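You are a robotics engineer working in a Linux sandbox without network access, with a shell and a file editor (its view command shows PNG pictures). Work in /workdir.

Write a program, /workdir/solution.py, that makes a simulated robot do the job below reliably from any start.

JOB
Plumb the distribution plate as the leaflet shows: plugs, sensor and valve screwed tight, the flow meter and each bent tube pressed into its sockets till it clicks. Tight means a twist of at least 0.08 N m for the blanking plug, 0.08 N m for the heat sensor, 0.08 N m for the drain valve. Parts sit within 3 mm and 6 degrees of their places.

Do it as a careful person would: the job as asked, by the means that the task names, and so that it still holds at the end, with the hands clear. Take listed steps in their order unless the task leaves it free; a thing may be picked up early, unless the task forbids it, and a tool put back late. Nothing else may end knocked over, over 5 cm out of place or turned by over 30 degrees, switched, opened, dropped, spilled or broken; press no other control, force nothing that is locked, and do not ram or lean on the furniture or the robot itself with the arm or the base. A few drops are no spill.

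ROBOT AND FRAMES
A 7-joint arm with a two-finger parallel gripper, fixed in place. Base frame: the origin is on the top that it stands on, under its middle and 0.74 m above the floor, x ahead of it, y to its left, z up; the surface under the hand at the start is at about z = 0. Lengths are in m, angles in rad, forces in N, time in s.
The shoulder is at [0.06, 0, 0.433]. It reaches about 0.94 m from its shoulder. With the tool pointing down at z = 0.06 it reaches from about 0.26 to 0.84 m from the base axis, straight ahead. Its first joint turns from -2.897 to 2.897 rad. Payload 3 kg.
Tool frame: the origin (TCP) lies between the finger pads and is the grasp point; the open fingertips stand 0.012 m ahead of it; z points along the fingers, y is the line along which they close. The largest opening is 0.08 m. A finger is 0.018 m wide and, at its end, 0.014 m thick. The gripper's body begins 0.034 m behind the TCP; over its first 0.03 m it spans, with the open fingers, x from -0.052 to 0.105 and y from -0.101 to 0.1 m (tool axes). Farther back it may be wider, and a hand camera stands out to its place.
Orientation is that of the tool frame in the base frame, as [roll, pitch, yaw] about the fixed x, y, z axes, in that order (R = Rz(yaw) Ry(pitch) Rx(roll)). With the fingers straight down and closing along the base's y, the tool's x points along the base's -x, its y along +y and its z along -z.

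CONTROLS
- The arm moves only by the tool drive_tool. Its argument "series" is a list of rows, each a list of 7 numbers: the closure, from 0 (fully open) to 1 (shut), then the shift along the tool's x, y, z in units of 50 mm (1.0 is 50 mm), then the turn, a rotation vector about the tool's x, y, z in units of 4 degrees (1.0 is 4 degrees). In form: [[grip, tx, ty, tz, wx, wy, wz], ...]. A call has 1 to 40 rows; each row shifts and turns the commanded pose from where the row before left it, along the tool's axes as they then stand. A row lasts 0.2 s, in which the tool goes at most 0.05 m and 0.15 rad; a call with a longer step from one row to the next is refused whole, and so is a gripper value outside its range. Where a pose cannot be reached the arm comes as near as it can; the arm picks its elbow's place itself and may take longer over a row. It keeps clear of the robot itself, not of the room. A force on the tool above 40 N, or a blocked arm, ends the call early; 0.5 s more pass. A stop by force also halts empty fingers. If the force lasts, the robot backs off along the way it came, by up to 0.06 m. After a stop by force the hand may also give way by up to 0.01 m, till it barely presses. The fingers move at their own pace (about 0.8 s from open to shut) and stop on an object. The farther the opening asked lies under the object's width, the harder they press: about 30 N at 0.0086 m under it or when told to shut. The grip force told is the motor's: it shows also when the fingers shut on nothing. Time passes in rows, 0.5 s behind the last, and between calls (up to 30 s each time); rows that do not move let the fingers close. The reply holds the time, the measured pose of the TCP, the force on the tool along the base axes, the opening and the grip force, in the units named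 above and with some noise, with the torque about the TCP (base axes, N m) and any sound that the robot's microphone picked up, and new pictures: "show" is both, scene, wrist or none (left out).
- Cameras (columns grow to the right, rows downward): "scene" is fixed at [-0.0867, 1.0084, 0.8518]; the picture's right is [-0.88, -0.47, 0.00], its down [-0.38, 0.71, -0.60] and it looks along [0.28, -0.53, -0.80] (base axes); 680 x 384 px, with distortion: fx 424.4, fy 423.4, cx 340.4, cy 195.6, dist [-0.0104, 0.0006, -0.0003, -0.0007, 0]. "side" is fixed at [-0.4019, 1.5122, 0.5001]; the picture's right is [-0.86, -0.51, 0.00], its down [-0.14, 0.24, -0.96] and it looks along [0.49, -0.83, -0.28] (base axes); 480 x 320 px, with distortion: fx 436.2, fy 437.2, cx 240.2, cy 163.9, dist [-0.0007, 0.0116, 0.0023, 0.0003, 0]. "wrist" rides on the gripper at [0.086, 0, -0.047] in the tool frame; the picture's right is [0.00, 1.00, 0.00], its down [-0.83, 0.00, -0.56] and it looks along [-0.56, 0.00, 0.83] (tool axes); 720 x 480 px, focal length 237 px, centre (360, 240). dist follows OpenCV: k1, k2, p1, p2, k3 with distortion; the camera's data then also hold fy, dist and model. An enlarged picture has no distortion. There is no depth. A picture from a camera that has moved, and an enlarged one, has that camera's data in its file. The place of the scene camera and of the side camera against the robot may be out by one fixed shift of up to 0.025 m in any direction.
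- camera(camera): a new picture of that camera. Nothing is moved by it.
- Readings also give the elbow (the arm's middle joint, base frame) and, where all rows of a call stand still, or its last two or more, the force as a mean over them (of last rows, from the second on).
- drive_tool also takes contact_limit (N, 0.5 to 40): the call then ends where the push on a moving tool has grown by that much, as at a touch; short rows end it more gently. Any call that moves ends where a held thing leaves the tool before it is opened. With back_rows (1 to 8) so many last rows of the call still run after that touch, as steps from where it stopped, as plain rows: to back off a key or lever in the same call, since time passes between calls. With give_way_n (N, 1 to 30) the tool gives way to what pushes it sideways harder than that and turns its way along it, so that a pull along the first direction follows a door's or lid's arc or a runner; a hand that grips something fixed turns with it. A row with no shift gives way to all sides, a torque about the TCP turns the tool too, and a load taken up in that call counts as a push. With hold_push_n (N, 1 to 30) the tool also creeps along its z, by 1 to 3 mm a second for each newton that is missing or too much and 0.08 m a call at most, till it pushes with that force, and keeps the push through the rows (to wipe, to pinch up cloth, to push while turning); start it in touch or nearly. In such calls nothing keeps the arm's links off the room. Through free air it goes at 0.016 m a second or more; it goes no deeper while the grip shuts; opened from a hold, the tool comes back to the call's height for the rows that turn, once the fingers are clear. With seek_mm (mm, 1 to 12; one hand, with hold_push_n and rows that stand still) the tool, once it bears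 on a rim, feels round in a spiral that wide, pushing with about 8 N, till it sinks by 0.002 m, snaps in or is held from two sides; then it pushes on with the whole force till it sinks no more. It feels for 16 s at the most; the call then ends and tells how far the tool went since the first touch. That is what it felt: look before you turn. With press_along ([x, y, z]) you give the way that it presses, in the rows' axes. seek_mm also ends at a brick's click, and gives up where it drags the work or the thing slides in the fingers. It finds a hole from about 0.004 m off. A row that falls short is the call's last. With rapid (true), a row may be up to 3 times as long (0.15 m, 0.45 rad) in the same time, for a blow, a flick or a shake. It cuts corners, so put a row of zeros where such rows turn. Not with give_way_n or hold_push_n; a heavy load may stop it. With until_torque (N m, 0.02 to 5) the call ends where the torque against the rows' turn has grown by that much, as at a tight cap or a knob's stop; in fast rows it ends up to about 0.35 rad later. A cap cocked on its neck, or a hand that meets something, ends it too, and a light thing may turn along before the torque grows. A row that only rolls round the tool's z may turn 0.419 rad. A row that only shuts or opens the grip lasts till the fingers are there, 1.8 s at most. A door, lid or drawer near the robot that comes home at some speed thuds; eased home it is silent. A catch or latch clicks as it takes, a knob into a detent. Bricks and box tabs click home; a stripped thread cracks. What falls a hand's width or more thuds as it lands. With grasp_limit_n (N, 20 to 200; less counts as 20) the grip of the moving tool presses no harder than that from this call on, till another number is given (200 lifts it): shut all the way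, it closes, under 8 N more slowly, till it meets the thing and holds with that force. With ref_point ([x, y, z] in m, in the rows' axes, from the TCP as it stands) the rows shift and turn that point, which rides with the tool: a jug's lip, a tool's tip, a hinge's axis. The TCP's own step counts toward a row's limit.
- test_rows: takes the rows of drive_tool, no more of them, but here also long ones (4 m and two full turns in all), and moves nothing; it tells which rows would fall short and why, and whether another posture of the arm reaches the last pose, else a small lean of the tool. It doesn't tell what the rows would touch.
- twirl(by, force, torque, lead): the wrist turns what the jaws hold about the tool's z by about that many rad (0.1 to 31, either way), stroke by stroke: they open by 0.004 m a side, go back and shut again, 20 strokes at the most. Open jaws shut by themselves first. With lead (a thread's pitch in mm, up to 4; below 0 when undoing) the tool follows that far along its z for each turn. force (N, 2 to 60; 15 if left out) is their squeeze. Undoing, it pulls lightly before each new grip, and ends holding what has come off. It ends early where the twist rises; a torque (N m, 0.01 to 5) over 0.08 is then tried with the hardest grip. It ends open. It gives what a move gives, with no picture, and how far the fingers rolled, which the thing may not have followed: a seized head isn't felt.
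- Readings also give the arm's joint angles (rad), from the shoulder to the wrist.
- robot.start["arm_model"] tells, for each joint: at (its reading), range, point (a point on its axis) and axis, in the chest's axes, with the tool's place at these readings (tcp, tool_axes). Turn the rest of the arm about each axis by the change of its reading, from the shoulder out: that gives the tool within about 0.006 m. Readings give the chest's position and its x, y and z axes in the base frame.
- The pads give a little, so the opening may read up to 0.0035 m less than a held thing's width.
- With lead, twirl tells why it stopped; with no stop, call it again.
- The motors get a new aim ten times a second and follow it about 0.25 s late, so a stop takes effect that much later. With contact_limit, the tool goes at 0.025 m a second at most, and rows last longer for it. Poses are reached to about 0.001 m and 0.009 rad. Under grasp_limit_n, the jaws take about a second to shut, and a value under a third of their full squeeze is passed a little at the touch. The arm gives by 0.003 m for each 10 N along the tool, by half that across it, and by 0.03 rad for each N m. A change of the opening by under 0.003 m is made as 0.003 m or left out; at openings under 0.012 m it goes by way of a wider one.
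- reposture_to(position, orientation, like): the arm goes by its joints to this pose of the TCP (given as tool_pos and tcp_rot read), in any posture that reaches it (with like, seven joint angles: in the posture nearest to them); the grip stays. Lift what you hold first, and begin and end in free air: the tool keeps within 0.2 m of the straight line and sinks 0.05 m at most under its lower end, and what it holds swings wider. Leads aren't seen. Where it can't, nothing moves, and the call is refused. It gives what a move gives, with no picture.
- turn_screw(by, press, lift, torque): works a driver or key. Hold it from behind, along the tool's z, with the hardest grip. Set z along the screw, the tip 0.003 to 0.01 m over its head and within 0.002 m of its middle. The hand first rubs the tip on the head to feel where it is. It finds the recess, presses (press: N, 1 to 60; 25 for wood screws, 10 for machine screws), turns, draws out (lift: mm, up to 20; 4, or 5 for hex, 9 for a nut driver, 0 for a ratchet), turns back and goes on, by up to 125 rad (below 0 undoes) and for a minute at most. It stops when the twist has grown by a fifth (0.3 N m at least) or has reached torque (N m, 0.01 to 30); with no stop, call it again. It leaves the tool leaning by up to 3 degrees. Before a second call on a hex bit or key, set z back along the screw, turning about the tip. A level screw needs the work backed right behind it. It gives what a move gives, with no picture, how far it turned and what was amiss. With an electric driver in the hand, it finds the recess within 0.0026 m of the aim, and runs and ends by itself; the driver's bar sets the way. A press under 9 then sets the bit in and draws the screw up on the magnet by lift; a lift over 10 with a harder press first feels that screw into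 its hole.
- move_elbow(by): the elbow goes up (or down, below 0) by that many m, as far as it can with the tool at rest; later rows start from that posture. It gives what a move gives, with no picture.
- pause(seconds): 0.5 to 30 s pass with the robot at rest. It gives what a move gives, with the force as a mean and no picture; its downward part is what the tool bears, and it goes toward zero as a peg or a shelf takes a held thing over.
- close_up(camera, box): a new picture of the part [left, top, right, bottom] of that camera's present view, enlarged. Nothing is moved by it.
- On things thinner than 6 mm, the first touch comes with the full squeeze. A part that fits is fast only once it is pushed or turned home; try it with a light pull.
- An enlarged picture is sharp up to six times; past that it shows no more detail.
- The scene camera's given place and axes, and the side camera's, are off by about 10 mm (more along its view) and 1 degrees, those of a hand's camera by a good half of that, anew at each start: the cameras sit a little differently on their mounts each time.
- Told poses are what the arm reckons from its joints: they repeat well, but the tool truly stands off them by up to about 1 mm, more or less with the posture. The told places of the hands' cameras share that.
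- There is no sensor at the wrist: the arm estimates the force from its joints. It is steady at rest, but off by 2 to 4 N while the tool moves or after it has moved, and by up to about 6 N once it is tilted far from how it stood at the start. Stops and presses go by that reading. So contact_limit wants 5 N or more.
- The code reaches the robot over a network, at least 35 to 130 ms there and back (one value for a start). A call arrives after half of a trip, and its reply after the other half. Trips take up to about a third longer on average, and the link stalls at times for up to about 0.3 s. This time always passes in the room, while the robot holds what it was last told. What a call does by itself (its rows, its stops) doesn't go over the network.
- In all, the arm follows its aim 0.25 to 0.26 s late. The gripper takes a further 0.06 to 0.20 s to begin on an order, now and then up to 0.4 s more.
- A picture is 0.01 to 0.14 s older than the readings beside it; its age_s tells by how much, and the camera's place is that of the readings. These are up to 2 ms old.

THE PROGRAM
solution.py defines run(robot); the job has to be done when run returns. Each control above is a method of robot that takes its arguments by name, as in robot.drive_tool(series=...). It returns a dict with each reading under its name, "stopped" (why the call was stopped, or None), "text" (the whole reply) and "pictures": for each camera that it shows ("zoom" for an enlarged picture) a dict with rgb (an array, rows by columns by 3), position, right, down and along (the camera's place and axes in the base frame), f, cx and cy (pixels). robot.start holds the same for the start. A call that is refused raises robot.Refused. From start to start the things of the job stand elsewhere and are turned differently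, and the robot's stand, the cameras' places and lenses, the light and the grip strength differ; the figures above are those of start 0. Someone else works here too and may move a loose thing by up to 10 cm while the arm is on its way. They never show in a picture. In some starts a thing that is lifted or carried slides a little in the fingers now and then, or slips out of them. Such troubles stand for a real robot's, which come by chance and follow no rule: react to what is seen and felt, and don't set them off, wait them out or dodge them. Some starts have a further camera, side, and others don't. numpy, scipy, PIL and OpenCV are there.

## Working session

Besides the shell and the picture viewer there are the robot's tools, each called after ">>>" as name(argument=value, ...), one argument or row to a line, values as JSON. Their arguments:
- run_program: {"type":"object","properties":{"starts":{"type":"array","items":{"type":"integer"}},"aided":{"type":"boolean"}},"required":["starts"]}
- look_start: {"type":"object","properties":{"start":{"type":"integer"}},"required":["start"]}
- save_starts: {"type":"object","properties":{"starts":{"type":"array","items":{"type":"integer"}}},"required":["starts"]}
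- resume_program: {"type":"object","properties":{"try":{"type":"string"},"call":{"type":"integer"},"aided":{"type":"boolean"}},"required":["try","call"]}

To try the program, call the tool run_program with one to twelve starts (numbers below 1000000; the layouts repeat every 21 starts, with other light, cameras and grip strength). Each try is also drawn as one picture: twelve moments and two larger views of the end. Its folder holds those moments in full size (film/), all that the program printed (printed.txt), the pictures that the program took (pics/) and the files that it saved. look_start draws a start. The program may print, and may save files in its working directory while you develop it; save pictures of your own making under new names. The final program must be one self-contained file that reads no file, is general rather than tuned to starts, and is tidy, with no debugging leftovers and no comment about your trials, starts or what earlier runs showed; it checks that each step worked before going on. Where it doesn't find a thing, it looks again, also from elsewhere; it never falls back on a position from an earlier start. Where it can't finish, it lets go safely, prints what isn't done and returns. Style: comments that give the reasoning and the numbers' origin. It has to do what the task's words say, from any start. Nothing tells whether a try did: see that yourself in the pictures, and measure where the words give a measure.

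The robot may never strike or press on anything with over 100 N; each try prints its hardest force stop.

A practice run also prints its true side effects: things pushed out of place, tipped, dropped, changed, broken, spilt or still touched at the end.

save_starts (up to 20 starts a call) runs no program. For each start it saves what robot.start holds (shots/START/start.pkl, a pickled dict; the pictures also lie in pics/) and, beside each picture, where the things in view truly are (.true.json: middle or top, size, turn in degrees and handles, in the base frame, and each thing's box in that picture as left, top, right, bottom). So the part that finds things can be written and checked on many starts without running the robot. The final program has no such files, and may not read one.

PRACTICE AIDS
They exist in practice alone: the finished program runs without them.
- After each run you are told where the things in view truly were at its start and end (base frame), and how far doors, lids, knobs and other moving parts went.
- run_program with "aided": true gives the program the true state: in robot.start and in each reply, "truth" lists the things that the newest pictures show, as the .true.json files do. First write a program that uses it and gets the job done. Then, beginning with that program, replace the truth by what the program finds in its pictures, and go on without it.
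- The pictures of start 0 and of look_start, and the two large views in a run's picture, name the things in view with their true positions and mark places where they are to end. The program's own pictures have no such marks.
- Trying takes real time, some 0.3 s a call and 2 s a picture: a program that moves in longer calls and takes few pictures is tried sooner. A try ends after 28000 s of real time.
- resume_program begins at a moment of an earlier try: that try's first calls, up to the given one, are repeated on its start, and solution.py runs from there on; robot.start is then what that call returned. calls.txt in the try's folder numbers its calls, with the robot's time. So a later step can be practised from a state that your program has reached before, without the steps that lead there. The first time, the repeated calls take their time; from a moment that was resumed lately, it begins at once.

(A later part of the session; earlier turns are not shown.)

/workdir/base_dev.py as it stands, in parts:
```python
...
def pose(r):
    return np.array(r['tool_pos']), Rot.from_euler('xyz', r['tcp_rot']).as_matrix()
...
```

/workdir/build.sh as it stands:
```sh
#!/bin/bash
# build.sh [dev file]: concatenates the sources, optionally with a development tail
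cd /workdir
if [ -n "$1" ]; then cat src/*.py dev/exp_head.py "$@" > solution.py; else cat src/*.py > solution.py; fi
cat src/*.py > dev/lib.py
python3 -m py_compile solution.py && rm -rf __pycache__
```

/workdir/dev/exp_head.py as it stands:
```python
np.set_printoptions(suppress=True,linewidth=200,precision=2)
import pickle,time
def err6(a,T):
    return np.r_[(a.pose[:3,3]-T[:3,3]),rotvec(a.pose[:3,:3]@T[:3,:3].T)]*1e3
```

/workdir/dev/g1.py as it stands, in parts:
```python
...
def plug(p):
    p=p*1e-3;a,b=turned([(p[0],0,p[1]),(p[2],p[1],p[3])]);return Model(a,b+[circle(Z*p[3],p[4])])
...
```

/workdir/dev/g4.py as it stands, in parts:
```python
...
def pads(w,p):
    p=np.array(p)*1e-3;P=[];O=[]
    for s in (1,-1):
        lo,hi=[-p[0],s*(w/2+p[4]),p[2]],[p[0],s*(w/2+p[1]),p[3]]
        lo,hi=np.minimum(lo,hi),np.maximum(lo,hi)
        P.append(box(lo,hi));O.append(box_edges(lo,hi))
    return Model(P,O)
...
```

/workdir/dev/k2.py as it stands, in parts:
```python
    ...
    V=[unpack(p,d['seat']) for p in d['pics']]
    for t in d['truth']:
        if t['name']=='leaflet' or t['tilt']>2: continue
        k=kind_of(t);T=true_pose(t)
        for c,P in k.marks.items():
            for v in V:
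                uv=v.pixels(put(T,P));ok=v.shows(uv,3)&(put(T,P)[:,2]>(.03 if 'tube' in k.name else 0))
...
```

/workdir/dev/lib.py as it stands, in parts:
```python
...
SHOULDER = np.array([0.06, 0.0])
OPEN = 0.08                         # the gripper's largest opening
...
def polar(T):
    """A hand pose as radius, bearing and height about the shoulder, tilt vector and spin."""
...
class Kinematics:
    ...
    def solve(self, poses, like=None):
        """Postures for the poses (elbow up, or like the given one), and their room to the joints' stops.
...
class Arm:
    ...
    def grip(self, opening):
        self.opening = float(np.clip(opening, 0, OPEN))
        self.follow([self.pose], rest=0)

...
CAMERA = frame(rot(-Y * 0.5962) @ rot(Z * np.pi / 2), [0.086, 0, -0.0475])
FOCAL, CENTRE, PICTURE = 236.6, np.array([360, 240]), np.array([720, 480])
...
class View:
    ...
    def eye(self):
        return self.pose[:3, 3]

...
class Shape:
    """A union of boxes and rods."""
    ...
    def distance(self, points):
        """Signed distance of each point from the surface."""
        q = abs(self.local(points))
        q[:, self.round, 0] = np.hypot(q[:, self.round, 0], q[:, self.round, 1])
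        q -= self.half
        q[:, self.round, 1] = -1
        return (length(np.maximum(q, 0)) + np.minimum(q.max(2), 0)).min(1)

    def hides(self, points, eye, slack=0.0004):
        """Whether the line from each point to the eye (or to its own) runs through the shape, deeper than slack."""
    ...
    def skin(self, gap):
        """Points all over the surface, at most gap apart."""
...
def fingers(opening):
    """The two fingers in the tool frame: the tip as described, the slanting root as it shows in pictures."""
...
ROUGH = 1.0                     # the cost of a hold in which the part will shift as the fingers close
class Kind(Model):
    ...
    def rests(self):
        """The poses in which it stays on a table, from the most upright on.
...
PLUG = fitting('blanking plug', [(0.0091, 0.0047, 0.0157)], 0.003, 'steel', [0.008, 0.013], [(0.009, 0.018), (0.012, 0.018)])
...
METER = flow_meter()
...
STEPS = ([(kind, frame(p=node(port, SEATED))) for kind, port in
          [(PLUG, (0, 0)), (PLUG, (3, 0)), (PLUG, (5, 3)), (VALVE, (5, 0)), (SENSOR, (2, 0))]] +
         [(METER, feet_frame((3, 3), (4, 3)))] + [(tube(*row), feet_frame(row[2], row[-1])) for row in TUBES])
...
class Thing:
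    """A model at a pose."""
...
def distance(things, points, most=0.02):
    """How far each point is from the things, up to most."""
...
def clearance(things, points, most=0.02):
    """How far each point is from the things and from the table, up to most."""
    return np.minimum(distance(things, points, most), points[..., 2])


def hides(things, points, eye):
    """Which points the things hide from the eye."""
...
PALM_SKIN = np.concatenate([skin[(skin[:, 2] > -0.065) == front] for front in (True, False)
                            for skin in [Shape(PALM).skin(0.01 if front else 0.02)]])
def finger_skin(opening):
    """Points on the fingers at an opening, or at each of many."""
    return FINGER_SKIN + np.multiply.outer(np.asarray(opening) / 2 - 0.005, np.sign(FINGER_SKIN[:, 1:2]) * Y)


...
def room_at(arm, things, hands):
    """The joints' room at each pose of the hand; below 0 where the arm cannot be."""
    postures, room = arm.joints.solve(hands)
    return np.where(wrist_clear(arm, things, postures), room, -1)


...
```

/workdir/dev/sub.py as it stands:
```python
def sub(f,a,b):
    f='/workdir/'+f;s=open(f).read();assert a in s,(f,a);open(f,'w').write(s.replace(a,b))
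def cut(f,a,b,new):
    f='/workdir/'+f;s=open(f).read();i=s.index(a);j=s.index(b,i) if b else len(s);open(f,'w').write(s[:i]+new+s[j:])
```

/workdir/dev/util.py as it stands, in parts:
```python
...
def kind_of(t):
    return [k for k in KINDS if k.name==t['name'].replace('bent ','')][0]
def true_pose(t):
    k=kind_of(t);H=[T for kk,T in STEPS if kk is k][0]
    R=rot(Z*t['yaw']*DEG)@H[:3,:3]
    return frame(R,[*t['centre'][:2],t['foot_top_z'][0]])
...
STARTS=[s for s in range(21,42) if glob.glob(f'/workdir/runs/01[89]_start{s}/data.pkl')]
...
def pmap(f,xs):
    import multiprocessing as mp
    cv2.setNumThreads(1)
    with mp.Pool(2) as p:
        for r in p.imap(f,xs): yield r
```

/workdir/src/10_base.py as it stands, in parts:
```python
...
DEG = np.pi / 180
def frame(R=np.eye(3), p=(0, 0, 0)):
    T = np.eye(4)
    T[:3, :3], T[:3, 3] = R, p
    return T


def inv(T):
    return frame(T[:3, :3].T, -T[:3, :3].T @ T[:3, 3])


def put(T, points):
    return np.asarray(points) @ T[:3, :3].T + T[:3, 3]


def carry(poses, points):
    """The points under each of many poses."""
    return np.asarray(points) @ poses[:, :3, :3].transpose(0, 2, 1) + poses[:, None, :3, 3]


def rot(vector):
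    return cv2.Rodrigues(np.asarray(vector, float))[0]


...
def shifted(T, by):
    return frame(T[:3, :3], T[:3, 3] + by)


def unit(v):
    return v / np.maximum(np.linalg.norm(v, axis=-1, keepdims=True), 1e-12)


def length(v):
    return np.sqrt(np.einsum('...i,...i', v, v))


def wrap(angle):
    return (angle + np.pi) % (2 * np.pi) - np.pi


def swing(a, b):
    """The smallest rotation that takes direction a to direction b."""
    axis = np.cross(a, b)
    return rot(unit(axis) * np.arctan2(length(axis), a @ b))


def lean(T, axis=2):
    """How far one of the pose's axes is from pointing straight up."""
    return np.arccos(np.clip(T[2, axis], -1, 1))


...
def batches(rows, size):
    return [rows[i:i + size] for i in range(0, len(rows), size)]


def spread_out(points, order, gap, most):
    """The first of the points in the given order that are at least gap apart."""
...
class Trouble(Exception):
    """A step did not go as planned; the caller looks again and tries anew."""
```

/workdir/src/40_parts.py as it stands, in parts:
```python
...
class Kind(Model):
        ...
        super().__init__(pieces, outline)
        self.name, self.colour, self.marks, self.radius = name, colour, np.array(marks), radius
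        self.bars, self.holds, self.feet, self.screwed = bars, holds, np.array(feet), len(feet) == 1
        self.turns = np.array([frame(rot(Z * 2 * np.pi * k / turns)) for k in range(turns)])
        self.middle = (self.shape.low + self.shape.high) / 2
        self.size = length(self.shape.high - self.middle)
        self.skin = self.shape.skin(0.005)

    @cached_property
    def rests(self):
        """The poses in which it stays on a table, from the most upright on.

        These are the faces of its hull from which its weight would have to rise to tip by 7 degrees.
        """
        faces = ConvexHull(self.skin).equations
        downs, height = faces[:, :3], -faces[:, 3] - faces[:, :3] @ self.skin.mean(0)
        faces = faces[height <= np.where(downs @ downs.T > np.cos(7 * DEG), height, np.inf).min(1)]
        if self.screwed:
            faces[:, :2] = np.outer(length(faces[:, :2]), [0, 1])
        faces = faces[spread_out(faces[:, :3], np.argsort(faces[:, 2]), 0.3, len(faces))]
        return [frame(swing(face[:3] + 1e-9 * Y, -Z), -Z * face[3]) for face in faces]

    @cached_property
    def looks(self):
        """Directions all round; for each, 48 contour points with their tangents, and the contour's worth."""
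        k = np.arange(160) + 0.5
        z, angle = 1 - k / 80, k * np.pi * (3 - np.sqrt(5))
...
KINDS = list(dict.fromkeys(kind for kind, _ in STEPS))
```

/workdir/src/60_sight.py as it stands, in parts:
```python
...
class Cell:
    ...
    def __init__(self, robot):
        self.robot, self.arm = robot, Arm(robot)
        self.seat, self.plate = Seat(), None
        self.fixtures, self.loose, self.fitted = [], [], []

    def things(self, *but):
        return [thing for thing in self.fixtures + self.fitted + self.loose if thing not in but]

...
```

```bash
cd /workdir/dev; cat > s1.py <<'EOF'
from sub import *
cut('src/40_parts.py','        """The poses in which it stays','    @cached_property\n    def looks','''        """The poses in which it stays on a table, from the most upright on.

        These are the faces of its hull from which its weight would not sink if it tipped by 5 degrees.
        """
        downs = ConvexHull(self.skin).equations[:, :3]
        if self.screwed:
            downs[:, :2] = np.outer(length(downs[:, :2]), [0, 1])
        poses = np.array([frame(swing(down + 1e-9 * Y, -Z)) for down in downs])
        poses[:, 2, 3] = -(poses[:, 2, :3] @ self.skin.T).min(1)
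        about = self.skin - self.skin.mean(0)
        ups = [Z] + [rot(Z * k * np.pi / 4) @ rot(X * 5 * DEG) @ Z for k in range(8)]
        heights = np.array([-(up @ poses[:, :3, :3] @ about.T).min(1) for up in ups])
        stable = np.flatnonzero(heights[0] < heights.min(0) + 0.00012)
        return poses[spread_out(downs, stable[np.argsort(downs[stable, 2])], 0.3, 8)]

''')
EOF
python3 s1.py; cd ..; ./build.sh; cd dev; python3 -c "
from util import *
for k in KINDS:
    t=time.time();R=k.rests
    print(k.name,*['%d%s'%(round(lean(r)/DEG),np.round(-r[2,:2],1).tolist()) for r in R])
"
```

```text
blanking plug 0[-0.0, 0.0] 56[-0.0, 0.8] 90[-0.0, 1.0] 180[0.0, 0.0]
drain valve 0[-0.0, 0.0] 87[-0.0, 1.0] 180[0.0, 0.0]
heat sensor 0[-0.0, 0.0] 90[-0.0, 1.0] 180[0.0, 0.0]
flow meter 0[-0.0, 0.0] 71[-0.0, 0.9] 71[-0.0, -0.9] 78[1.0, 0.0] 78[-1.0, 0.0] 90[-0.0, -1.0] 90[-0.0, 1.0] 135[0.0, -0.7]
blue tube 0[-0.0, 0.0] 90[-0.0, 1.0] 90[-0.0, -1.0] 180[0.0, 0.0]
white tube 0[-0.0, 0.0] 90[-0.0, -1.0] 90[0.0, 1.0] 180[0.0, 0.0]
red tube 0[-0.0, 0.0] 90[-0.0, -1.0] 90[-0.0, 1.0] 180[0.0, 0.0]
green tube 0[-0.0, 0.0] 90[-0.0, -1.0] 90[0.0, 1.0] 180[-0.0, 0.0]
gold tube 0[-0.0, 0.0] 90[0.0, -1.0] 90[-0.0, 1.0] 180[-0.0, 0.0]
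silver tube 0[-0.0, 0.0] 90[0.0, -1.0] 90[-0.0, 1.0] 180[0.0, 0.0]
orange tube 65[-0.0, 0.9] 81[0.3, 0.9] 90[-0.0, -1.0] 113[0.4, 0.8] 114[-0.0, -0.9] 132[-0.0, -0.7] 144[0.3, 0.5] 151[-0.0, -0.5]
```

```bash
cd /workdir; cat > src/70_grasp.py <<'EOF'

# ------------------------------------------------------------------------------------------------
# Choosing how to hold a part. Costs are in rough units of one extra move of a part.
# ------------------------------------------------------------------------------------------------

PLAY = 0.004            # on either side of a part between the open fingers
STANDOFF = 0.05         # the hand comes and goes straight along its fingers for this far
MOST_TILT = 65 * DEG
IN_THE_WAY = 1.2        # the cost of clearing one loose part away first
# Where on the pads a hold may lie (tool x and z), and the cost. The corners reach what lies flat.
PAD_SPOTS = [(0, 0.003, 0), (0, 0.0075, 0.1), (0.006, 0.0085, 0.3), (-0.006, 0.0085, 0.3)]

Grip = namedtuple('Grip', 'hand hold width rough')          # the hand and the hold in the part's frame
Move = namedtuple('Move', 'cost grip turn goal blockers')


def hand_skin(openings):
    """Points on the hand at each opening, and the gap that each point should keep (arm and sight err by 1 mm)."""
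    tips = finger_skin(openings)
    points = np.concatenate([tips, np.broadcast_to(PALM_SKIN, (len(tips), *PALM_SKIN.shape))], 1)
    return points, np.r_[np.full(tips.shape[1], 0.0012), np.full(len(PALM_SKIN), 0.004)]


def backed(hands, by=STANDOFF):
    return hands @ frame(p=-Z * by)


def lifted(poses, by):
    return frame(p=Z * by) @ poses


def ride(poses, points):
    """Each set of points under its own pose."""
    return points @ poses[:, :3, :3].transpose(0, 2, 1) + poses[:, None, :3, 3]


def tilt(hands):
    return np.arccos(np.clip(-hands[..., 2, 2], -1, 1))


def squeeze(slack, ample=0.004):
    """The cost of a narrow margin; no margin at all rules a pose out."""
    return np.where(slack < 0, np.inf, 0.4 * (1 - np.minimum(slack / ample, 1)) ** 2)


class Grips:
    """All ways to hold a sort of part: its holds, with the hand at any pitch and any spot of the pads."""

    def __init__(self, kind):
        frames, widths, costs = (np.array(column) for column in zip(*kind.holds))
        ways = np.array([frame(rot(Y * pitch)) @ frame(p=[-x, 0, -z]) for pitch in np.arange(24) * 15 * DEG for x, z, _ in PAD_SPOTS])
        self.kind, self.hands = kind, (frames[:, None] @ ways).reshape(-1, 4, 4)
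        self.holds, self.widths = np.arange(len(self.hands)) // len(ways), np.repeat(widths, len(ways))
        self.rough = costs[self.holds] >= ROUGH
        lever = length((frames[:, :3, 3] - kind.skin.mean(0))[:, :2])
        self.costs = ((costs + 3 * lever)[:, None] + np.tile([spot[2] for spot in PAD_SPOTS], 24)).ravel()

    def __getitem__(self, i):
        return Grip(self.hands[i], self.kind.holds[self.holds[i]][0], self.widths[i], self.rough[i])

    def axial(self):
        """The grips in which a roll of the hand turns the part about its own axis."""
        return (tilt(self.hands) < DEG) & (length(self.hands[:, :2, 3]) < 0.001) & ~self.rough

    def leaning(self, poses):
        """The hand's tilt for each pose of the part and each grip; endless if too great or a fingertip is in the table."""
        up = np.einsum('pi,gij->pgj', poses[:, 2, :3], self.hands[:, :3, :3])
        height = poses[:, 2, :3] @ self.hands[:, :3, 3].T + poses[:, 2, 3:]
        lowest = height + 0.012 * up[..., 2] - 0.009 * abs(up[..., 0]) - (self.widths / 2 + 0.014) * abs(up[..., 1])
        angle = np.arccos(np.clip(-up[..., 2], -1, 1))
        return np.where((angle < MOST_TILT) & (lowest > 0.001), angle, np.inf)

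    def fits(self, some):
        """Whether the shut hand touches the part with its pads only."""
        points = ride(self.hands[some], hand_skin(self.widths[some])[0])
        return distance([Thing(self.kind, np.eye(4))], points, 0.001).min(1) > -0.0008

    def blindness(self, some):
        """From 0 to 1, how little the hand's camera sees of the part's feet."""
        rim = np.array([rot(Z * k * np.pi / 4) @ [0.0075, 0, 0.002] for k in range(8)])
        points = np.tile((self.kind.feet[:, None] + rim).reshape(-1, 3), (len(some), 1, 1))
        in_hand = ride(np.linalg.inv(self.hands[some]), points)
        eyes = np.broadcast_to(carry(self.hands[some], CAMERA[None, :3, 3]), points.shape)
        seen = ~self.kind.shape.hides(points.reshape(-1, 3), eyes).reshape(len(some), -1)
        ahead = put(inv(CAMERA), in_hand)
        seen &= (abs(ahead[..., :2]) * FOCAL < ahead[..., 2:] * (CENTRE - 15)).all(-1)
        for width in np.unique(self.widths[some]):
            rows = self.widths[some] == width
            seen[rows] &= ~Shape(fingers(width)).hides(in_hand[rows].reshape(-1, 3), CAMERA[:3, 3]).reshape(rows.sum(), -1)
        # A foot seen from straight above tells little, even where nothing covers it.
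        slant = length(unit(eyes - points)[..., :2])
        share = np.minimum((seen * np.minimum(slant / 0.3, 1)).reshape(len(some), -1, 8).sum(2) / 4, 1)
        return 1 - 0.85 * share.max(1) - 0.15 * share.min(1)


def access(cell, part, poses, hands, widths):
    """What it costs to take or leave the part at each pose with each hand, and which loose parts are in the way."""
    skin, gaps = hand_skin(np.minimum(widths + 2 * PLAY, OPEN))
    others = [thing for thing in cell.loose if thing is not part]
    slack, loose_slack = np.full(len(hands), 0.004), np.full((len(hands), len(others)), 0.004)
    alive = np.arange(len(hands))
    for back, up in (0, 0), (STANDOFF, 0), (0, 0.025), (0, 0.06), (STANDOFF, 0.05):
        points = ride(lifted(backed(hands[alive], back), up), skin[alive])
        slack[alive] = np.minimum(slack[alive], (clearance(cell.fixtures + cell.fitted, points, 0.008) - gaps).min(1))
        points, alive = points[slack[alive] >= 0], alive[slack[alive] >= 0]
        if not len(alive):
            break
        # The part may touch its neighbours where it lies, but it must not be caught under one.
        load = carry(lifted(poses[alive], up / 2), part.model.skin[::3])
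        for k, thing in enumerate(others):
            if length(hands[alive, :3, 3] - thing.pose[:3, 3]).min() < 0.35:
                near = np.minimum((distance([thing], points, 0.009) - gaps).min(1) - 0.001,
                                  3 * (distance([thing], load, 0.001).min(1) + 0.001))
                loose_slack[alive, k] = np.minimum(loose_slack[alive, k], near)
    room = np.full(len(hands), -1.0)
    if len(alive):
        stations = np.concatenate([hands[alive], backed(hands[alive]), lifted(backed(hands[alive]), 0.09)])
        room[alive] = room_at(cell.arm, cell.fixtures, stations).reshape(3, -1).min(0)
    blocked = loose_slack < 0
    slack = np.minimum(slack, np.where(blocked, 1, loose_slack).min(1, initial=1))
    return (squeeze(slack) + squeeze(room - 0.04, 0.3) + IN_THE_WAY * blocked.sum(1),
            [{thing for thing, flag in zip(others, row) if flag} for row in blocked])


def plan_move(cell, part, grips, goals, extra, limit, exact=False):
    """The cheapest way, under limit, to bring the part to one of the goals; None if there is none.

    extra is a further cost for each grip. An exact move wants an upright hand and the feet in sight.
    The grips are tried in the order of their tilts' cost, till the rest cannot beat the best so far.
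    """
    turns = part.model.turns if part.model.screwed else np.eye(4)[None]
    starts, weight = part.pose @ turns, 1.0 if exact else 0.3
    ending = weight * grips.leaning(goals)
    bound = grips.costs + extra + ending.min(0) + 0.3 * grips.leaning(starts)
    # Of a round part's equal grips, those with the wrist near the middle of its range come first.
    bound += 0.02 * abs(wrap(np.arctan2(starts[:, 1, 0], starts[:, 0, 0]) - 1.0))[:, None]
    bound += cell.chance.random(bound.shape) * cell.restless
    order = np.argsort(bound, axis=None)[:min(np.isfinite(bound).sum(), 6000)]
    best, ends = None, {}
    for turn, some in (np.unravel_index(chunk, bound.shape) for chunk in batches(order, 60)):
        if bound[turn[0], some[0]] >= limit:
            break
        costs = bound[turn, some] + (0.6 * grips.blindness(some) if exact else 0)
        keep = (costs < limit) & grips.fits(some)
        if not keep.any():
            continue
        turn, some, costs = turn[keep], some[keep], costs[keep]
        taking, blockers = access(cell, part, starts[turn], starts[turn] @ grips.hands[some], grips.widths[some])
        for k in np.argsort(costs + taking):
            if costs[k] + taking[k] >= limit:
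                break
            g = some[k]
            if g not in ends:
                leaving, more = access(cell, part, goals, goals @ grips.hands[g], np.full(len(goals), grips.widths[g]))
                leaving += ending[:, g] - ending[:, g].min()
                ends[g] = leaving.min(), goals[leaving.argmin()], more[leaving.argmin()]
            cost = costs[k] + taking[k] + ends[g][0]
            if cost < limit:
                best, limit = Move(cost, grips[g], turns[turn[k]], ends[g][1], blockers[k] | ends[g][2]), cost - 0.06
    return best


def parking(cell, part, rest):
    """Poses at two open spots of the table, well within reach, for a part that lies as in rest."""
    kind = part.model
    grid = np.array([[x, y, 0] for x in np.arange(-0.36, 0.4, 0.02) for y in np.arange(-0.33 + kind.size, 0.2, 0.02)])
    spots = put(cell.plate, grid) * [1, 1, 0]
    free = np.min([distance(cell.things(part), spots + Z * z, 0.25) for z in (0.01, 0.04, 0.08)], 0) - kind.size
    merit = (np.minimum(free, 0.1) - 0.6 * np.maximum(abs(length(spots[:, :2] - SHOULDER) - 0.53) - 0.1, 0)
             - 0.03 * length(spots - part.pose[:3, 3]))
    rest = shifted(rest, -put(rest, kind.middle) * [1, 1, 0])
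    return np.array([frame(rot(Z * k * np.pi / 6), spots[i]) @ rest
                     for i in spread_out(spots, np.argsort(-merit), 0.08, 2) for k in range(12)])


def plan_parking(cell, part, grips, limit=np.inf, aside=False):
    """A move to an open spot that leaves the part as upright as can be. Only to get it aside, any pose will do."""
    kind, best = part.model, None
    as_it_lies = shifted(part.pose, -Z * put(part.pose, kind.skin)[:, 2].min())
    now = kind.rests[np.argmax(kind.rests[:, 2, :3] @ part.pose[2, :3])]
    for rest in [*kind.rests, as_it_lies]:
        gain = lean(rest) < min(lean(now) - 20 * DEG, 100 * DEG) or (rest is not as_it_lies and (rest == now).all())
        if gain or rest is as_it_lies:
            # Whatever is not left standing will have to be moved once more.
            base = 1 + (lean(rest) > 10 * DEG) * (0.3 if aside else 1.2) + 0.5 * (rest is as_it_lies)
            extra = base + np.where(grips.rough & (rest is not as_it_lies), np.inf, 0)
            move = plan_move(cell, part, grips, parking(cell, part, rest), extra, limit)
            best, limit = (move, move.cost) if move else (best, limit)
    return best


def plan_fitting(cell, part, grips, place):
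    """The move that takes the part to its place at once, if one is to be had."""
    extra = np.where(grips.axial(), 0, np.inf) if part.model.screwed else 0
    return plan_move(cell, part, grips, place @ part.model.turns, extra, 5, exact=True)
EOF
python3 - <<'EOF'
import sys;sys.path.insert(0,'/workdir/dev')
from sub import *
sub('src/60_sight.py','''        self.fixtures, self.loose, self.fitted = [], [], []
''','''        self.fixtures, self.loose, self.fitted = [], [], []
        self.chance, self.restless = np.random.default_rng(0), 0.0
''')
EOF
./build.sh; cat > dev/q1.py <<'EOF'
import os;os.environ['OMP_NUM_THREADS']=os.environ['OPENBLAS_NUM_THREADS']='1'
from util import *
A=pickle.load(open('close_e,plug.pkl','rb'))
for f in 'close_meter,or.pkl','close_meter,se.pkl':
    B=pickle.load(open(f,'rb'));keys={(r[0],r[1]) for r in B}
    A=[r for r in A if (r[0],r[1]) not in keys]+B
def world(s):
    d,c=load(s)
    c.loose=[Thing([k for k in KINDS if k.name==r[1]][0],r[6] if r[5] else true_pose(r[7])) for r in A if r[0]==s]
    return c
def say(m,part):
    if not m: return '-'
    h=part.pose@m.turn@m.grip.hand;e=m.goal@m.grip.hand
    return '%.2f t%d/%d'%(m.cost,tilt(h)/DEG,tilt(e)/DEG)+(' lean%d'%(lean(m.goal)/DEG) if lean(m.goal)>.1 else '')+(' rough' if m.grip.rough else '')+''.join(' !'+b.model.name[:6] for b in m.blockers)
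def one(s):
    c=world(s);o=[];t0=time.time()
    for kind,place in STEPS:
        t=time.time();part=[p for p in c.loose if p.model is kind][0];g=Grips(kind);P=c.plate@place
        m=plan_fitting(c,part,g,P);p=plan_parking(c,part,g,(m.cost-.3) if m else 8)
        if not m or m.cost>.7 or p or time.time()-t>4: o.append('%s(%d) %s'%(kind.name.split()[kind.screwed or kind is METER],lean(part.pose)/DEG,say(m,part))+(' P '+say(p,part) if p else '')+(' %ds'%(time.time()-t) if time.time()-t>4 else ''))
        c.loose.remove(part);c.fitted.append(Thing(kind,P))
    return '%d %ds | '%(s,time.time()-t0)+' | '.join(o)
if __name__=='__main__':
  for r in pmap(one,list(map(int,sys.argv[1:])) or STARTS): print(r,flush=True)
EOF
cd dev; time python3 q1.py 21 22 27 26
```

```text
21 13s | plug(0) - P 1.36 t14/14 | valve(0) - P 2.90 t44/44 !orange 4s | meter(90) - P 3.80 t0/0 lean90 !red tu | red(0) 0.73 t26/26
22 9s | plug(0) 1.47 t0/0 !gold t P 1.11 t0/0
27 11s | plug(0) - P 3.09 t15/15 !orange | plug(89) - P 2.83 t4/0 lean90 | meter(92) - P 2.55 t2/0 lean90
26 17s | plug(0) - P 1.41 t15/14 | plug(0) - P 1.61 t30/29 | plug(0) - P 1.66 t14/14 | meter(0) 1.41 t0/0 !orange | orange(54) 0.99 t18/41 5s
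real	0m32.483s
user	0m52.177s
sys	0m1.369s
```

```bash
cd /workdir; cat >> src/70_grasp.py <<'EOF'


def plan_step(cell, part, place):
    """The next move toward fitting a part, and whether it is the last: else it is parked for a better grip."""
    grips = Grips(part.model)
    direct = plan_fitting(cell, part, grips, place)
    parked = plan_parking(cell, part, grips, direct.cost - 0.1 if direct else 9)
    if direct and parked:
        pose, part.pose = part.pose, parked.goal
        later = plan_fitting(cell, part, grips, place)
        part.pose = pose
        if not later or parked.cost + later.cost > direct.cost:
            parked = None
    if not (direct or parked):
        raise Trouble(f'no way to take hold of the {part.model.name}')
    return parked or direct, not parked
EOF
./build.sh; cat > dev/q2.py <<'EOF'
from q1 import *
def dbg(c,part,hand,w):
    skin,gaps=hand_skin(np.array([min(w+2*PLAY,OPEN)]))
    for back,up in (0,0),(STANDOFF,0),(0,.06):
        p=ride(lifted(backed(hand[None],back),up),skin)
        print('  ',back,up,'table %.1f'%((p[0,:,2]-gaps).min()*1e3),[(i,round(g*1e3,1),np.round(skin[0,j]*1e3).tolist()) for i,t in enumerate(c.fixtures+c.fitted) for d in [distance([t],p)[0]-gaps] for j in [d.argmin()] for g in [d.min()] if g<.003])
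    st=np.array([hand,backed(hand),lifted(backed(hand),.09)]);q,r=c.arm.joints.solve(st);print('   room',r,room_at(c.arm,c.fixtures,st),'r',polar(hand)[0].round(3))
if __name__=='__main__':
  for s in 21,26:
    c=world(s);g=Grips(PLUG);ax=np.flatnonzero(g.axial());print(ax,g.fits(ax),g.blindness(ax),g.hands[ax,2,3])
    for p in c.loose:
        if p.model is PLUG: print(s,put(inv(c.plate),p.pose[:3,3]),polar(p.pose)[0])
    for k,P in STEPS[:5]:
        T=c.plate@P;print('port',polar(T)[0].round(3),[room_at(c.arm,c.fixtures,np.array([T@t@g.hands[ax[0]] for t in PLUG.turns])).max().round(2)])
  c=world(27);g=Grips(METER);part=[p for p in c.loose if p.model is METER][0]
  goals=parking(c,part,np.eye(4));a=g.leaning(part.pose[None])[0];b=g.leaning(goals).min(0);ok=np.flatnonzero(np.isfinite(a+b));print(len(ok),g.fits(ok).sum())
  for i in ok[g.fits(ok)][:40:5]:
    print(g.widths[i],a[i]/DEG,b[i]/DEG,g.costs[i]);dbg(c,part,part.pose@g.hands[i],g.widths[i])
EOF
cd dev; python3 q2.py | cut -c1-220
```

```text
[ 72  73 168 169] [ True  True  True  True] [0.25 0.25 0.25 0.25] [0.01 0.02 0.01 0.02]
21 [0.04 0.18 0.  ] 0.5717359530412619
21 [ 0.12  0.18 -0.  ] 0.5152329570204143
21 [ 0.45  0.08 -0.  ] 0.292083892058429
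port 0.596 [np.float64(0.87)]
port 0.451 [np.float64(0.62)]
port 0.436 [np.float64(0.58)]
port 0.357 [np.float64(0.35)]
port 0.499 [np.float64(0.73)]
[ 72  73 168 169] [ True  True  True  True] [0.25 0.25 0.25 0.25] [0.01 0.02 0.01 0.02]
26 [ 0.15 -0.16 -0.  ] 0.27394159961568454
26 [ 0.38 -0.05 -0.  ] 0.2254351347949117
26 [ 0.2  -0.13 -0.  ] 0.23681427321848658
port 0.556 [np.float64(0.85)]
port 0.419 [np.float64(0.53)]
port 0.438 [np.float64(0.58)]
port 0.333 [np.float64(0.29)]
port 0.463 [np.float64(0.65)]
18 18
0.072 32.95397358056702 59.99999999999999 0.2
   0 0 table -0.0 [(2, np.float64(-7.0), [-6.0, 60.0, -9.0]), (3, np.float64(-22.0), [-20.0, -102.0, -34.0])]
   0.05 0 table 41.9 [(3, np.float64(-6.8), [-20.0, -102.0, -34.0])]
   0 0.06 table 60.0 []
   room [0.85 0.91 1.07] [0.85 0.91 1.07] r 0.482
0.072 47.95388218078619 45.000000000000014 0.5
   0 0 table 7.8 [(2, np.float64(-7.7), [-20.0, 83.0, -34.0]), (3, np.float64(-23.6), [-20.0, -102.0, -34.0])]
   0.05 0 table 41.3 [(3, np.float64(-14.1), [-20.0, -102.0, -34.0])]
   0 0.06 table 67.8 []
   room [0.73 0.75 0.95] [0.73 0.75 0.95] r 0.483
0.072 62.95382635778173 30.000000000000004 0.30000000000000004
   0 0 table -59.1 [(2, np.float64(-15.7), [20.0, -73.0, -34.0]), (3, np.float64(-32.4), [20.0, 102.0, -34.0])]
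   0.05 0 table -36.4 [(2, np.float64(-6.1), [20.0, -92.0, -34.0]), (3, np.float64(-29.1), [20.0, 102.0, -34.0])]
   0 0.06 table 0.9 [(3, np.float64(-4.2), [20.0, 102.0, -34.0])]
   room [0.23 0.2  0.18] [0.23 0.2  0.18] r 0.486
0.072 32.953973580567045 59.99999999999997 0.30000000000000004
   0 0 table -3.4 [(2, np.float64(-6.0), [20.0, -83.0, -34.0]), (3, np.float64(-20.6), [20.0, 102.0, -34.0])]
   0.05 0 table 38.5 [(3, np.float64(-5.4), [20.0, 102.0, -34.0])]
   0 0.06 table 56.6 []
   room [0.23 0.21 0.17] [0.23 0.21 0.17] r 0.484
```

```bash
cd /workdir; python3 - <<'EOF'
import sys;sys.path.insert(0,'/workdir/dev')
from sub import *
sub('src/60_sight.py','''        self.chance, self.restless = np.random.default_rng(0), 0.0
''','''        self.waiting = []           # parts that cannot be moved till others are out of their way
        self.chance, self.restless = np.random.default_rng(0), 0.0      # a repeated try varies its grip
''')
sub('src/70_grasp.py','''    return (squeeze(slack) + squeeze(room - 0.04, 0.3) + IN_THE_WAY * blocked.sum(1),
''','''    clearing = np.where(blocked, [np.inf if thing in cell.waiting else IN_THE_WAY for thing in others], 0).sum(1)
    return (squeeze(slack) + squeeze(room - 0.04, 0.3) + clearing,
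''')
EOF
./build.sh; cat > dev/q3.py <<'EOF'
from q1 import *
def nm(k): return k.name.split()[k.screwed or k is METER]
def one(s):
    c=world(s);o=[];t0=time.time();n=0
    for kind,place in STEPS:
        t=time.time();part=[p for p in c.loose if p.model is kind][0];P=c.plate@place;l=[]
        for it in range(7):
            c.waiting=[]
            try: m,last=plan_step(c,part,P)
            except Trouble as e: l.append('FAIL');break
            p=part
            while m and m.blockers:
                l.append('[%s]'%say(m,p));c.waiting.append(p);p=min(m.blockers,key=lambda b:-b.model.size);last=False
                m=plan_parking(c,p,Grips(p.model),9,aside=True)
            if not m: l.append('STUCK '+nm(p.model));break
            l.append(('' if p is part else nm(p.model)+':')+say(m,p));p.pose=m.goal;n+=1
            if last: break
        if len(l)>1 or m.cost>.8: o.append(nm(kind)+' '+' > '.join(l)+(' %ds'%(time.time()-t) if time.time()-t>15 else ''))
        c.loose.remove(part);c.fitted.append(Thing(kind,P))
    return '%d %ds n%d | '%(s,time.time()-t0,n)+' | '.join(o)
for r in pmap(one,list(map(int,sys.argv[1:])) or STARTS): print(r,flush=True)
EOF
cd dev; time python3 q3.py
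```

```text
21 21s n20 | plug 1.36 t14/14 > 0.27 t0/0 | valve [2.90 t44/44 !orange] > orange:1.84 t14/14 > 1.70 t44/44 > 0.28 t0/0 | meter [3.80 t0/0 lean90 !red tu] > red:1.32 t26/26 > 2.60 t0/0 lean90 > 2.41 t0/0 lean90 > 2.34 t30/60 > 0.13 t0/0
22 12s n14 | plug [1.47 t0/0 !gold t] > gold:1.06 t0/0 > 0.27 t0/0multiprocessing.pool.RemoteTraceback: 
"""
Traceback (most recent call last):
  File "/workdir/dev/q3.py", line 6, in one
    t=time.time();part=[p for p in c.loose if p.model is kind][0];P=c.plate@place;l=[]
                       ~~~~~~~~~~~~~~~~~~~~~~~~~~~~~~~~~~~~~~~^^^
IndexError: list index out of range
"""

The above exception was the direct cause of the following exception:

Traceback (most recent call last):
  File "/workdir/dev/q3.py", line 21, in <module>
    for r in pmap(one,list(map(int,sys.argv[1:])) or STARTS): print(r,flush=True)
             ~~~~^^^^^^^^^^^^^^^^^^^^^^^^^^^^^^^^^^^^^^^^^^^
  File "/workdir/dev/util.py", line 55, in pmap
    for r in p.imap(f,xs): yield r
             ~~~~~~^^^^^^
IndexError: list index out of range

real	0m22.675s
user	0m43.387s
sys	0m0.940s
```

```bash
cd /workdir; python3 - <<'EOF'
import sys;sys.path.insert(0,'/workdir/dev')
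from sub import *
sub('src/70_grasp.py','(0.3 if aside else 1.2)','(0.3 if aside else 2.5)')
sub('dev/q1.py','''    return c
''','''    for t in d['truth']:
        k=kind_of(t)
        if not any(p.model is k and length(put(p.pose,k.middle)-t['centre'])<.04 for p in c.loose): c.loose.append(Thing(k,true_pose(t)))
    return c
''')
sub('dev/q3.py',"        t=time.time();part=","        if not any(p.model is kind for p in c.loose): o.append('NO '+kind.name);continue\n        t=time.time();part=")
EOF
./build.sh; cd dev; time python3 q3.py; cat > q4.py <<'EOF'
from q1 import *
def one(kr):
    kind=KINDS[kr[0]];rest=kind.rests[kr[1]];c=world(22);c.loose=[];part=Thing(kind,frame(p=[.3,.3,0]));c.loose=[part];g=Grips(kind);o=[];t=time.time()
    P=c.plate@[p for k,p in STEPS if k is kind][0]
    for goal in parking(c,part,rest)[:12]:
        part.pose=goal
        try: m,last=plan_step(c,part,P);o.append('%.1f%s'%(m.cost,'F' if last else '/%d'%(lean(m.goal)/DEG) if lean(m.goal)>.1 else ''))
        except Trouble: o.append('-')
    return '%s %d %ds '%(kind.name,lean(rest)/DEG,(time.time()-t)/12)+' '.join(o)
for r in pmap(one,[(0,1),(0,2),(0,3),(1,1),(1,2),(2,1),(2,2),(3,5),(3,3),(4,1),(6,1),(7,1),(9,1),(10,0),(10,1),(10,2),(10,4)]): print(r,flush=True)
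EOF
time python3 q4.py
```

```text
21 21s n20 | plug 1.36 t14/14 > 0.27 t0/0 | valve [2.90 t44/44 !orange] > orange:1.84 t14/14 > 1.70 t44/44 > 0.28 t0/0 | meter [5.10 t0/0 lean90 !red tu] > red:1.32 t26/26 > 3.90 t0/0 lean90 > 3.71 t0/0 lean90 > 2.34 t30/60 > 0.13 t0/0
22 12s n14 | plug [1.47 t0/0 !gold t] > gold:1.06 t0/0 > 0.27 t0/0
23 30s n26 | plug 1.60 t14/14 > [1.46 t0/0 !gold t] > gold:1.04 t0/0 > 0.26 t0/0 | plug 1.92 t0/0 > 0.26 t0/0 | plug 1.46 t14/15 > 0.26 t0/0 | valve [2.83 t44/44 !orange] > orange:1.81 t7/7 > 1.63 t44/44 > 0.45 t0/0 | sensor 1.78 t30/29 > 0.11 t0/0 | meter 3.77 t1/0 lean90 > 3.70 t0/0 lean90 > 3.70 t0/0 lean90 > 3.70 t0/0 lean90 > 3.70 t0/0 lean90 > 3.70 t0/0 lean90 > 3.70 t0/0 lean90
24 12s n14 | plug 2.17 t30/29 > 0.27 t0/0
25 25s n19 | valve [2.92 t44/44 !orange] > orange:1.87 t14/14 > 1.72 t44/44 > 1.01 t0/0 > 1.01 t0/0 > 1.01 t0/0 > 1.01 t0/0 > 1.01 t0/0 17s
26 24s n17 | plug 1.41 t15/14 > 0.26 t0/0 | plug 1.61 t30/29 > 0.26 t0/0 | plug 1.66 t14/14 > 0.26 t0/0 | meter [1.41 t0/0 !orange] > orange:1.51 t5/9 lean64 > 0.21 t0/0 | orange 0.87 t42/26
27 16s n23 | plug [3.09 t15/15 !orange] > orange:1.84 t14/14 > 1.89 t15/15 > 0.27 t0/0 | plug 4.13 t4/0 lean90 > 3.64 t0/0 lean90 > 3.64 t0/0 lean90 > 3.64 t0/0 lean90 > 3.64 t0/0 lean90 > 3.64 t0/0 lean90 > 3.64 t0/0 lean90 | meter 3.85 t2/0 lean90 > 2.04 t30/60 > 0.10 t0/0
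28 24s n20 | valve [2.79 t30/29 !orange] > orange:1.85 t7/7 > 1.59 t30/29 > 1.00 t0/0 > 1.00 t0/0 > 1.00 t0/0 > 1.00 t0/0 > 1.00 t0/0 15s | sensor 1.44 t14/14 > 0.18 t0/0
blanking plug 56 0s 1.6 1.6 1.7 1.7 1.6 1.6 1.7 1.7 1.6 1.6 1.6 1.6
blanking plug 90 0s 3.6/90 4.1/90 4.0/90 3.6/90 3.6/90 3.7/90 3.7/90 3.7/90 3.7/90 3.7/90 3.7/90 3.6/90
blanking plug 180 0s 4.1/180 4.1/180 4.1/180 4.1/180 4.1/180 4.1/180 4.1/180 4.1/180 4.1/180 4.1/180 4.1/180 4.1/180
drain valve 87 0s 1.9 1.9 3.9/87 3.6/87 3.7/87 3.7/87 3.7/87 3.7/87 3.7/87 3.7/87 3.7/87 1.9
drain valve 180 0s 3.5/180 3.5/180 3.5/180 3.5/180 3.5/180 3.5/180 3.5/180 3.5/180 3.5/180 3.5/180 3.5/180 3.5/180
heat sensor 90 0s 3.7/90 4.1/90 4.0/90 3.7/90 3.7/90 3.7/90 3.7/90 3.7/90 3.7/90 3.7/90 3.7/90 3.7/90
heat sensor 180 0s 3.5/180 3.5/180 3.5/180 3.5/180 3.5/180 3.5/180 3.5/180 3.5/180 3.5/180 3.5/180 3.5/180 3.5/180
flow meter 90 0s 3.7/90 3.7/90 1.9 2.2 1.9 1.9 1.9 1.9 3.8/90 3.8/90 3.7/90 3.7/90
flow meter 78 0s 0.7F 0.7F 0.7F 0.7F 0.7F 0.7F 0.7F 1.1F 1.6 1.8 1.7 0.7F
blue tube 90 2s 4.1/90 4.1/90 4.1/90 4.1/90 4.1/90 4.1/90 4.1/90 4.1/90 4.1/90 4.1/90 4.1/90 4.1/90
red tube 90 0s 4.2/90 4.2/90 4.1/90 4.2/90 4.2/90 4.2/90 4.2/90 4.2/90 4.2/90 4.2/90 4.2/90 4.2/90
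green tube 90 1s 4.1/90 4.1/90 1.9F 1.9F 1.9F 1.9F 1.9F 1.9F 2.0F 1.9F 2.2F 4.1/90
silver tube 90 1s 4.1/90 4.1/90 2.3F 2.0F 2.0F 2.0F 2.0F 2.0F 2.0F 2.0F 2.0F 4.1/90
orange tube 64 2s 0.9F 0.9F 0.9F 0.9F 0.9F 1.0F 1.3F 1.1F 1.0F 0.9F 0.9F 0.9F
orange tube 81 1s 1.0F 1.0F 1.0F 1.0F 1.0F 1.3F 1.4F 3.7/81 1.5F 1.0F 1.0F 1.0F
orange tube 90 1s 3.6/90 3.6/90 3.6/90 1.7F 1.3F 1.3F 1.3F 1.3F 1.3F 1.3F 1.3F 1.5F
orange tube 113 2s 3.7/113 3.6/113 3.6/113 3.6/113 3.6/113 3.7/113 3.7/113 3.7/113 3.7/113 3.7/113 3.7/113 3.7/113multiprocessing.pool.RemoteTraceback: 
"""
Traceback (most recent call last):
  File "/workdir/dev/q3.py", line 19, in one
    if len(l)>1 or m.cost>.8: o.append(nm(kind)+' '+' > '.join(l)+(' %ds'%(time.time()-t) if time.time()-t>15 else ''))
                   ^
UnboundLocalError: cannot access local variable 'm' where it is not associated with a value
"""

The above exception was the direct cause of the following exception:

Traceback (most recent call last):
  File "/workdir/dev/q3.py", line 22, in <module>
    for r in pmap(one,list(map(int,sys.argv[1:])) or STARTS): print(r,flush=True)
             ~~~~^^^^^^^^^^^^^^^^^^^^^^^^^^^^^^^^^^^^^^^^^^^
  File "/workdir/dev/util.py", line 55, in pmap
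    for r in p.imap(f,xs): yield r
             ~~~~~~^^^^^^
UnboundLocalError: cannot access local variable 'm' where it is not associated with a value

real	1m32.741s
user	3m0.309s
sys	0m2.922s

real	1m56.211s
user	3m18.798s
sys	0m5.520s
```

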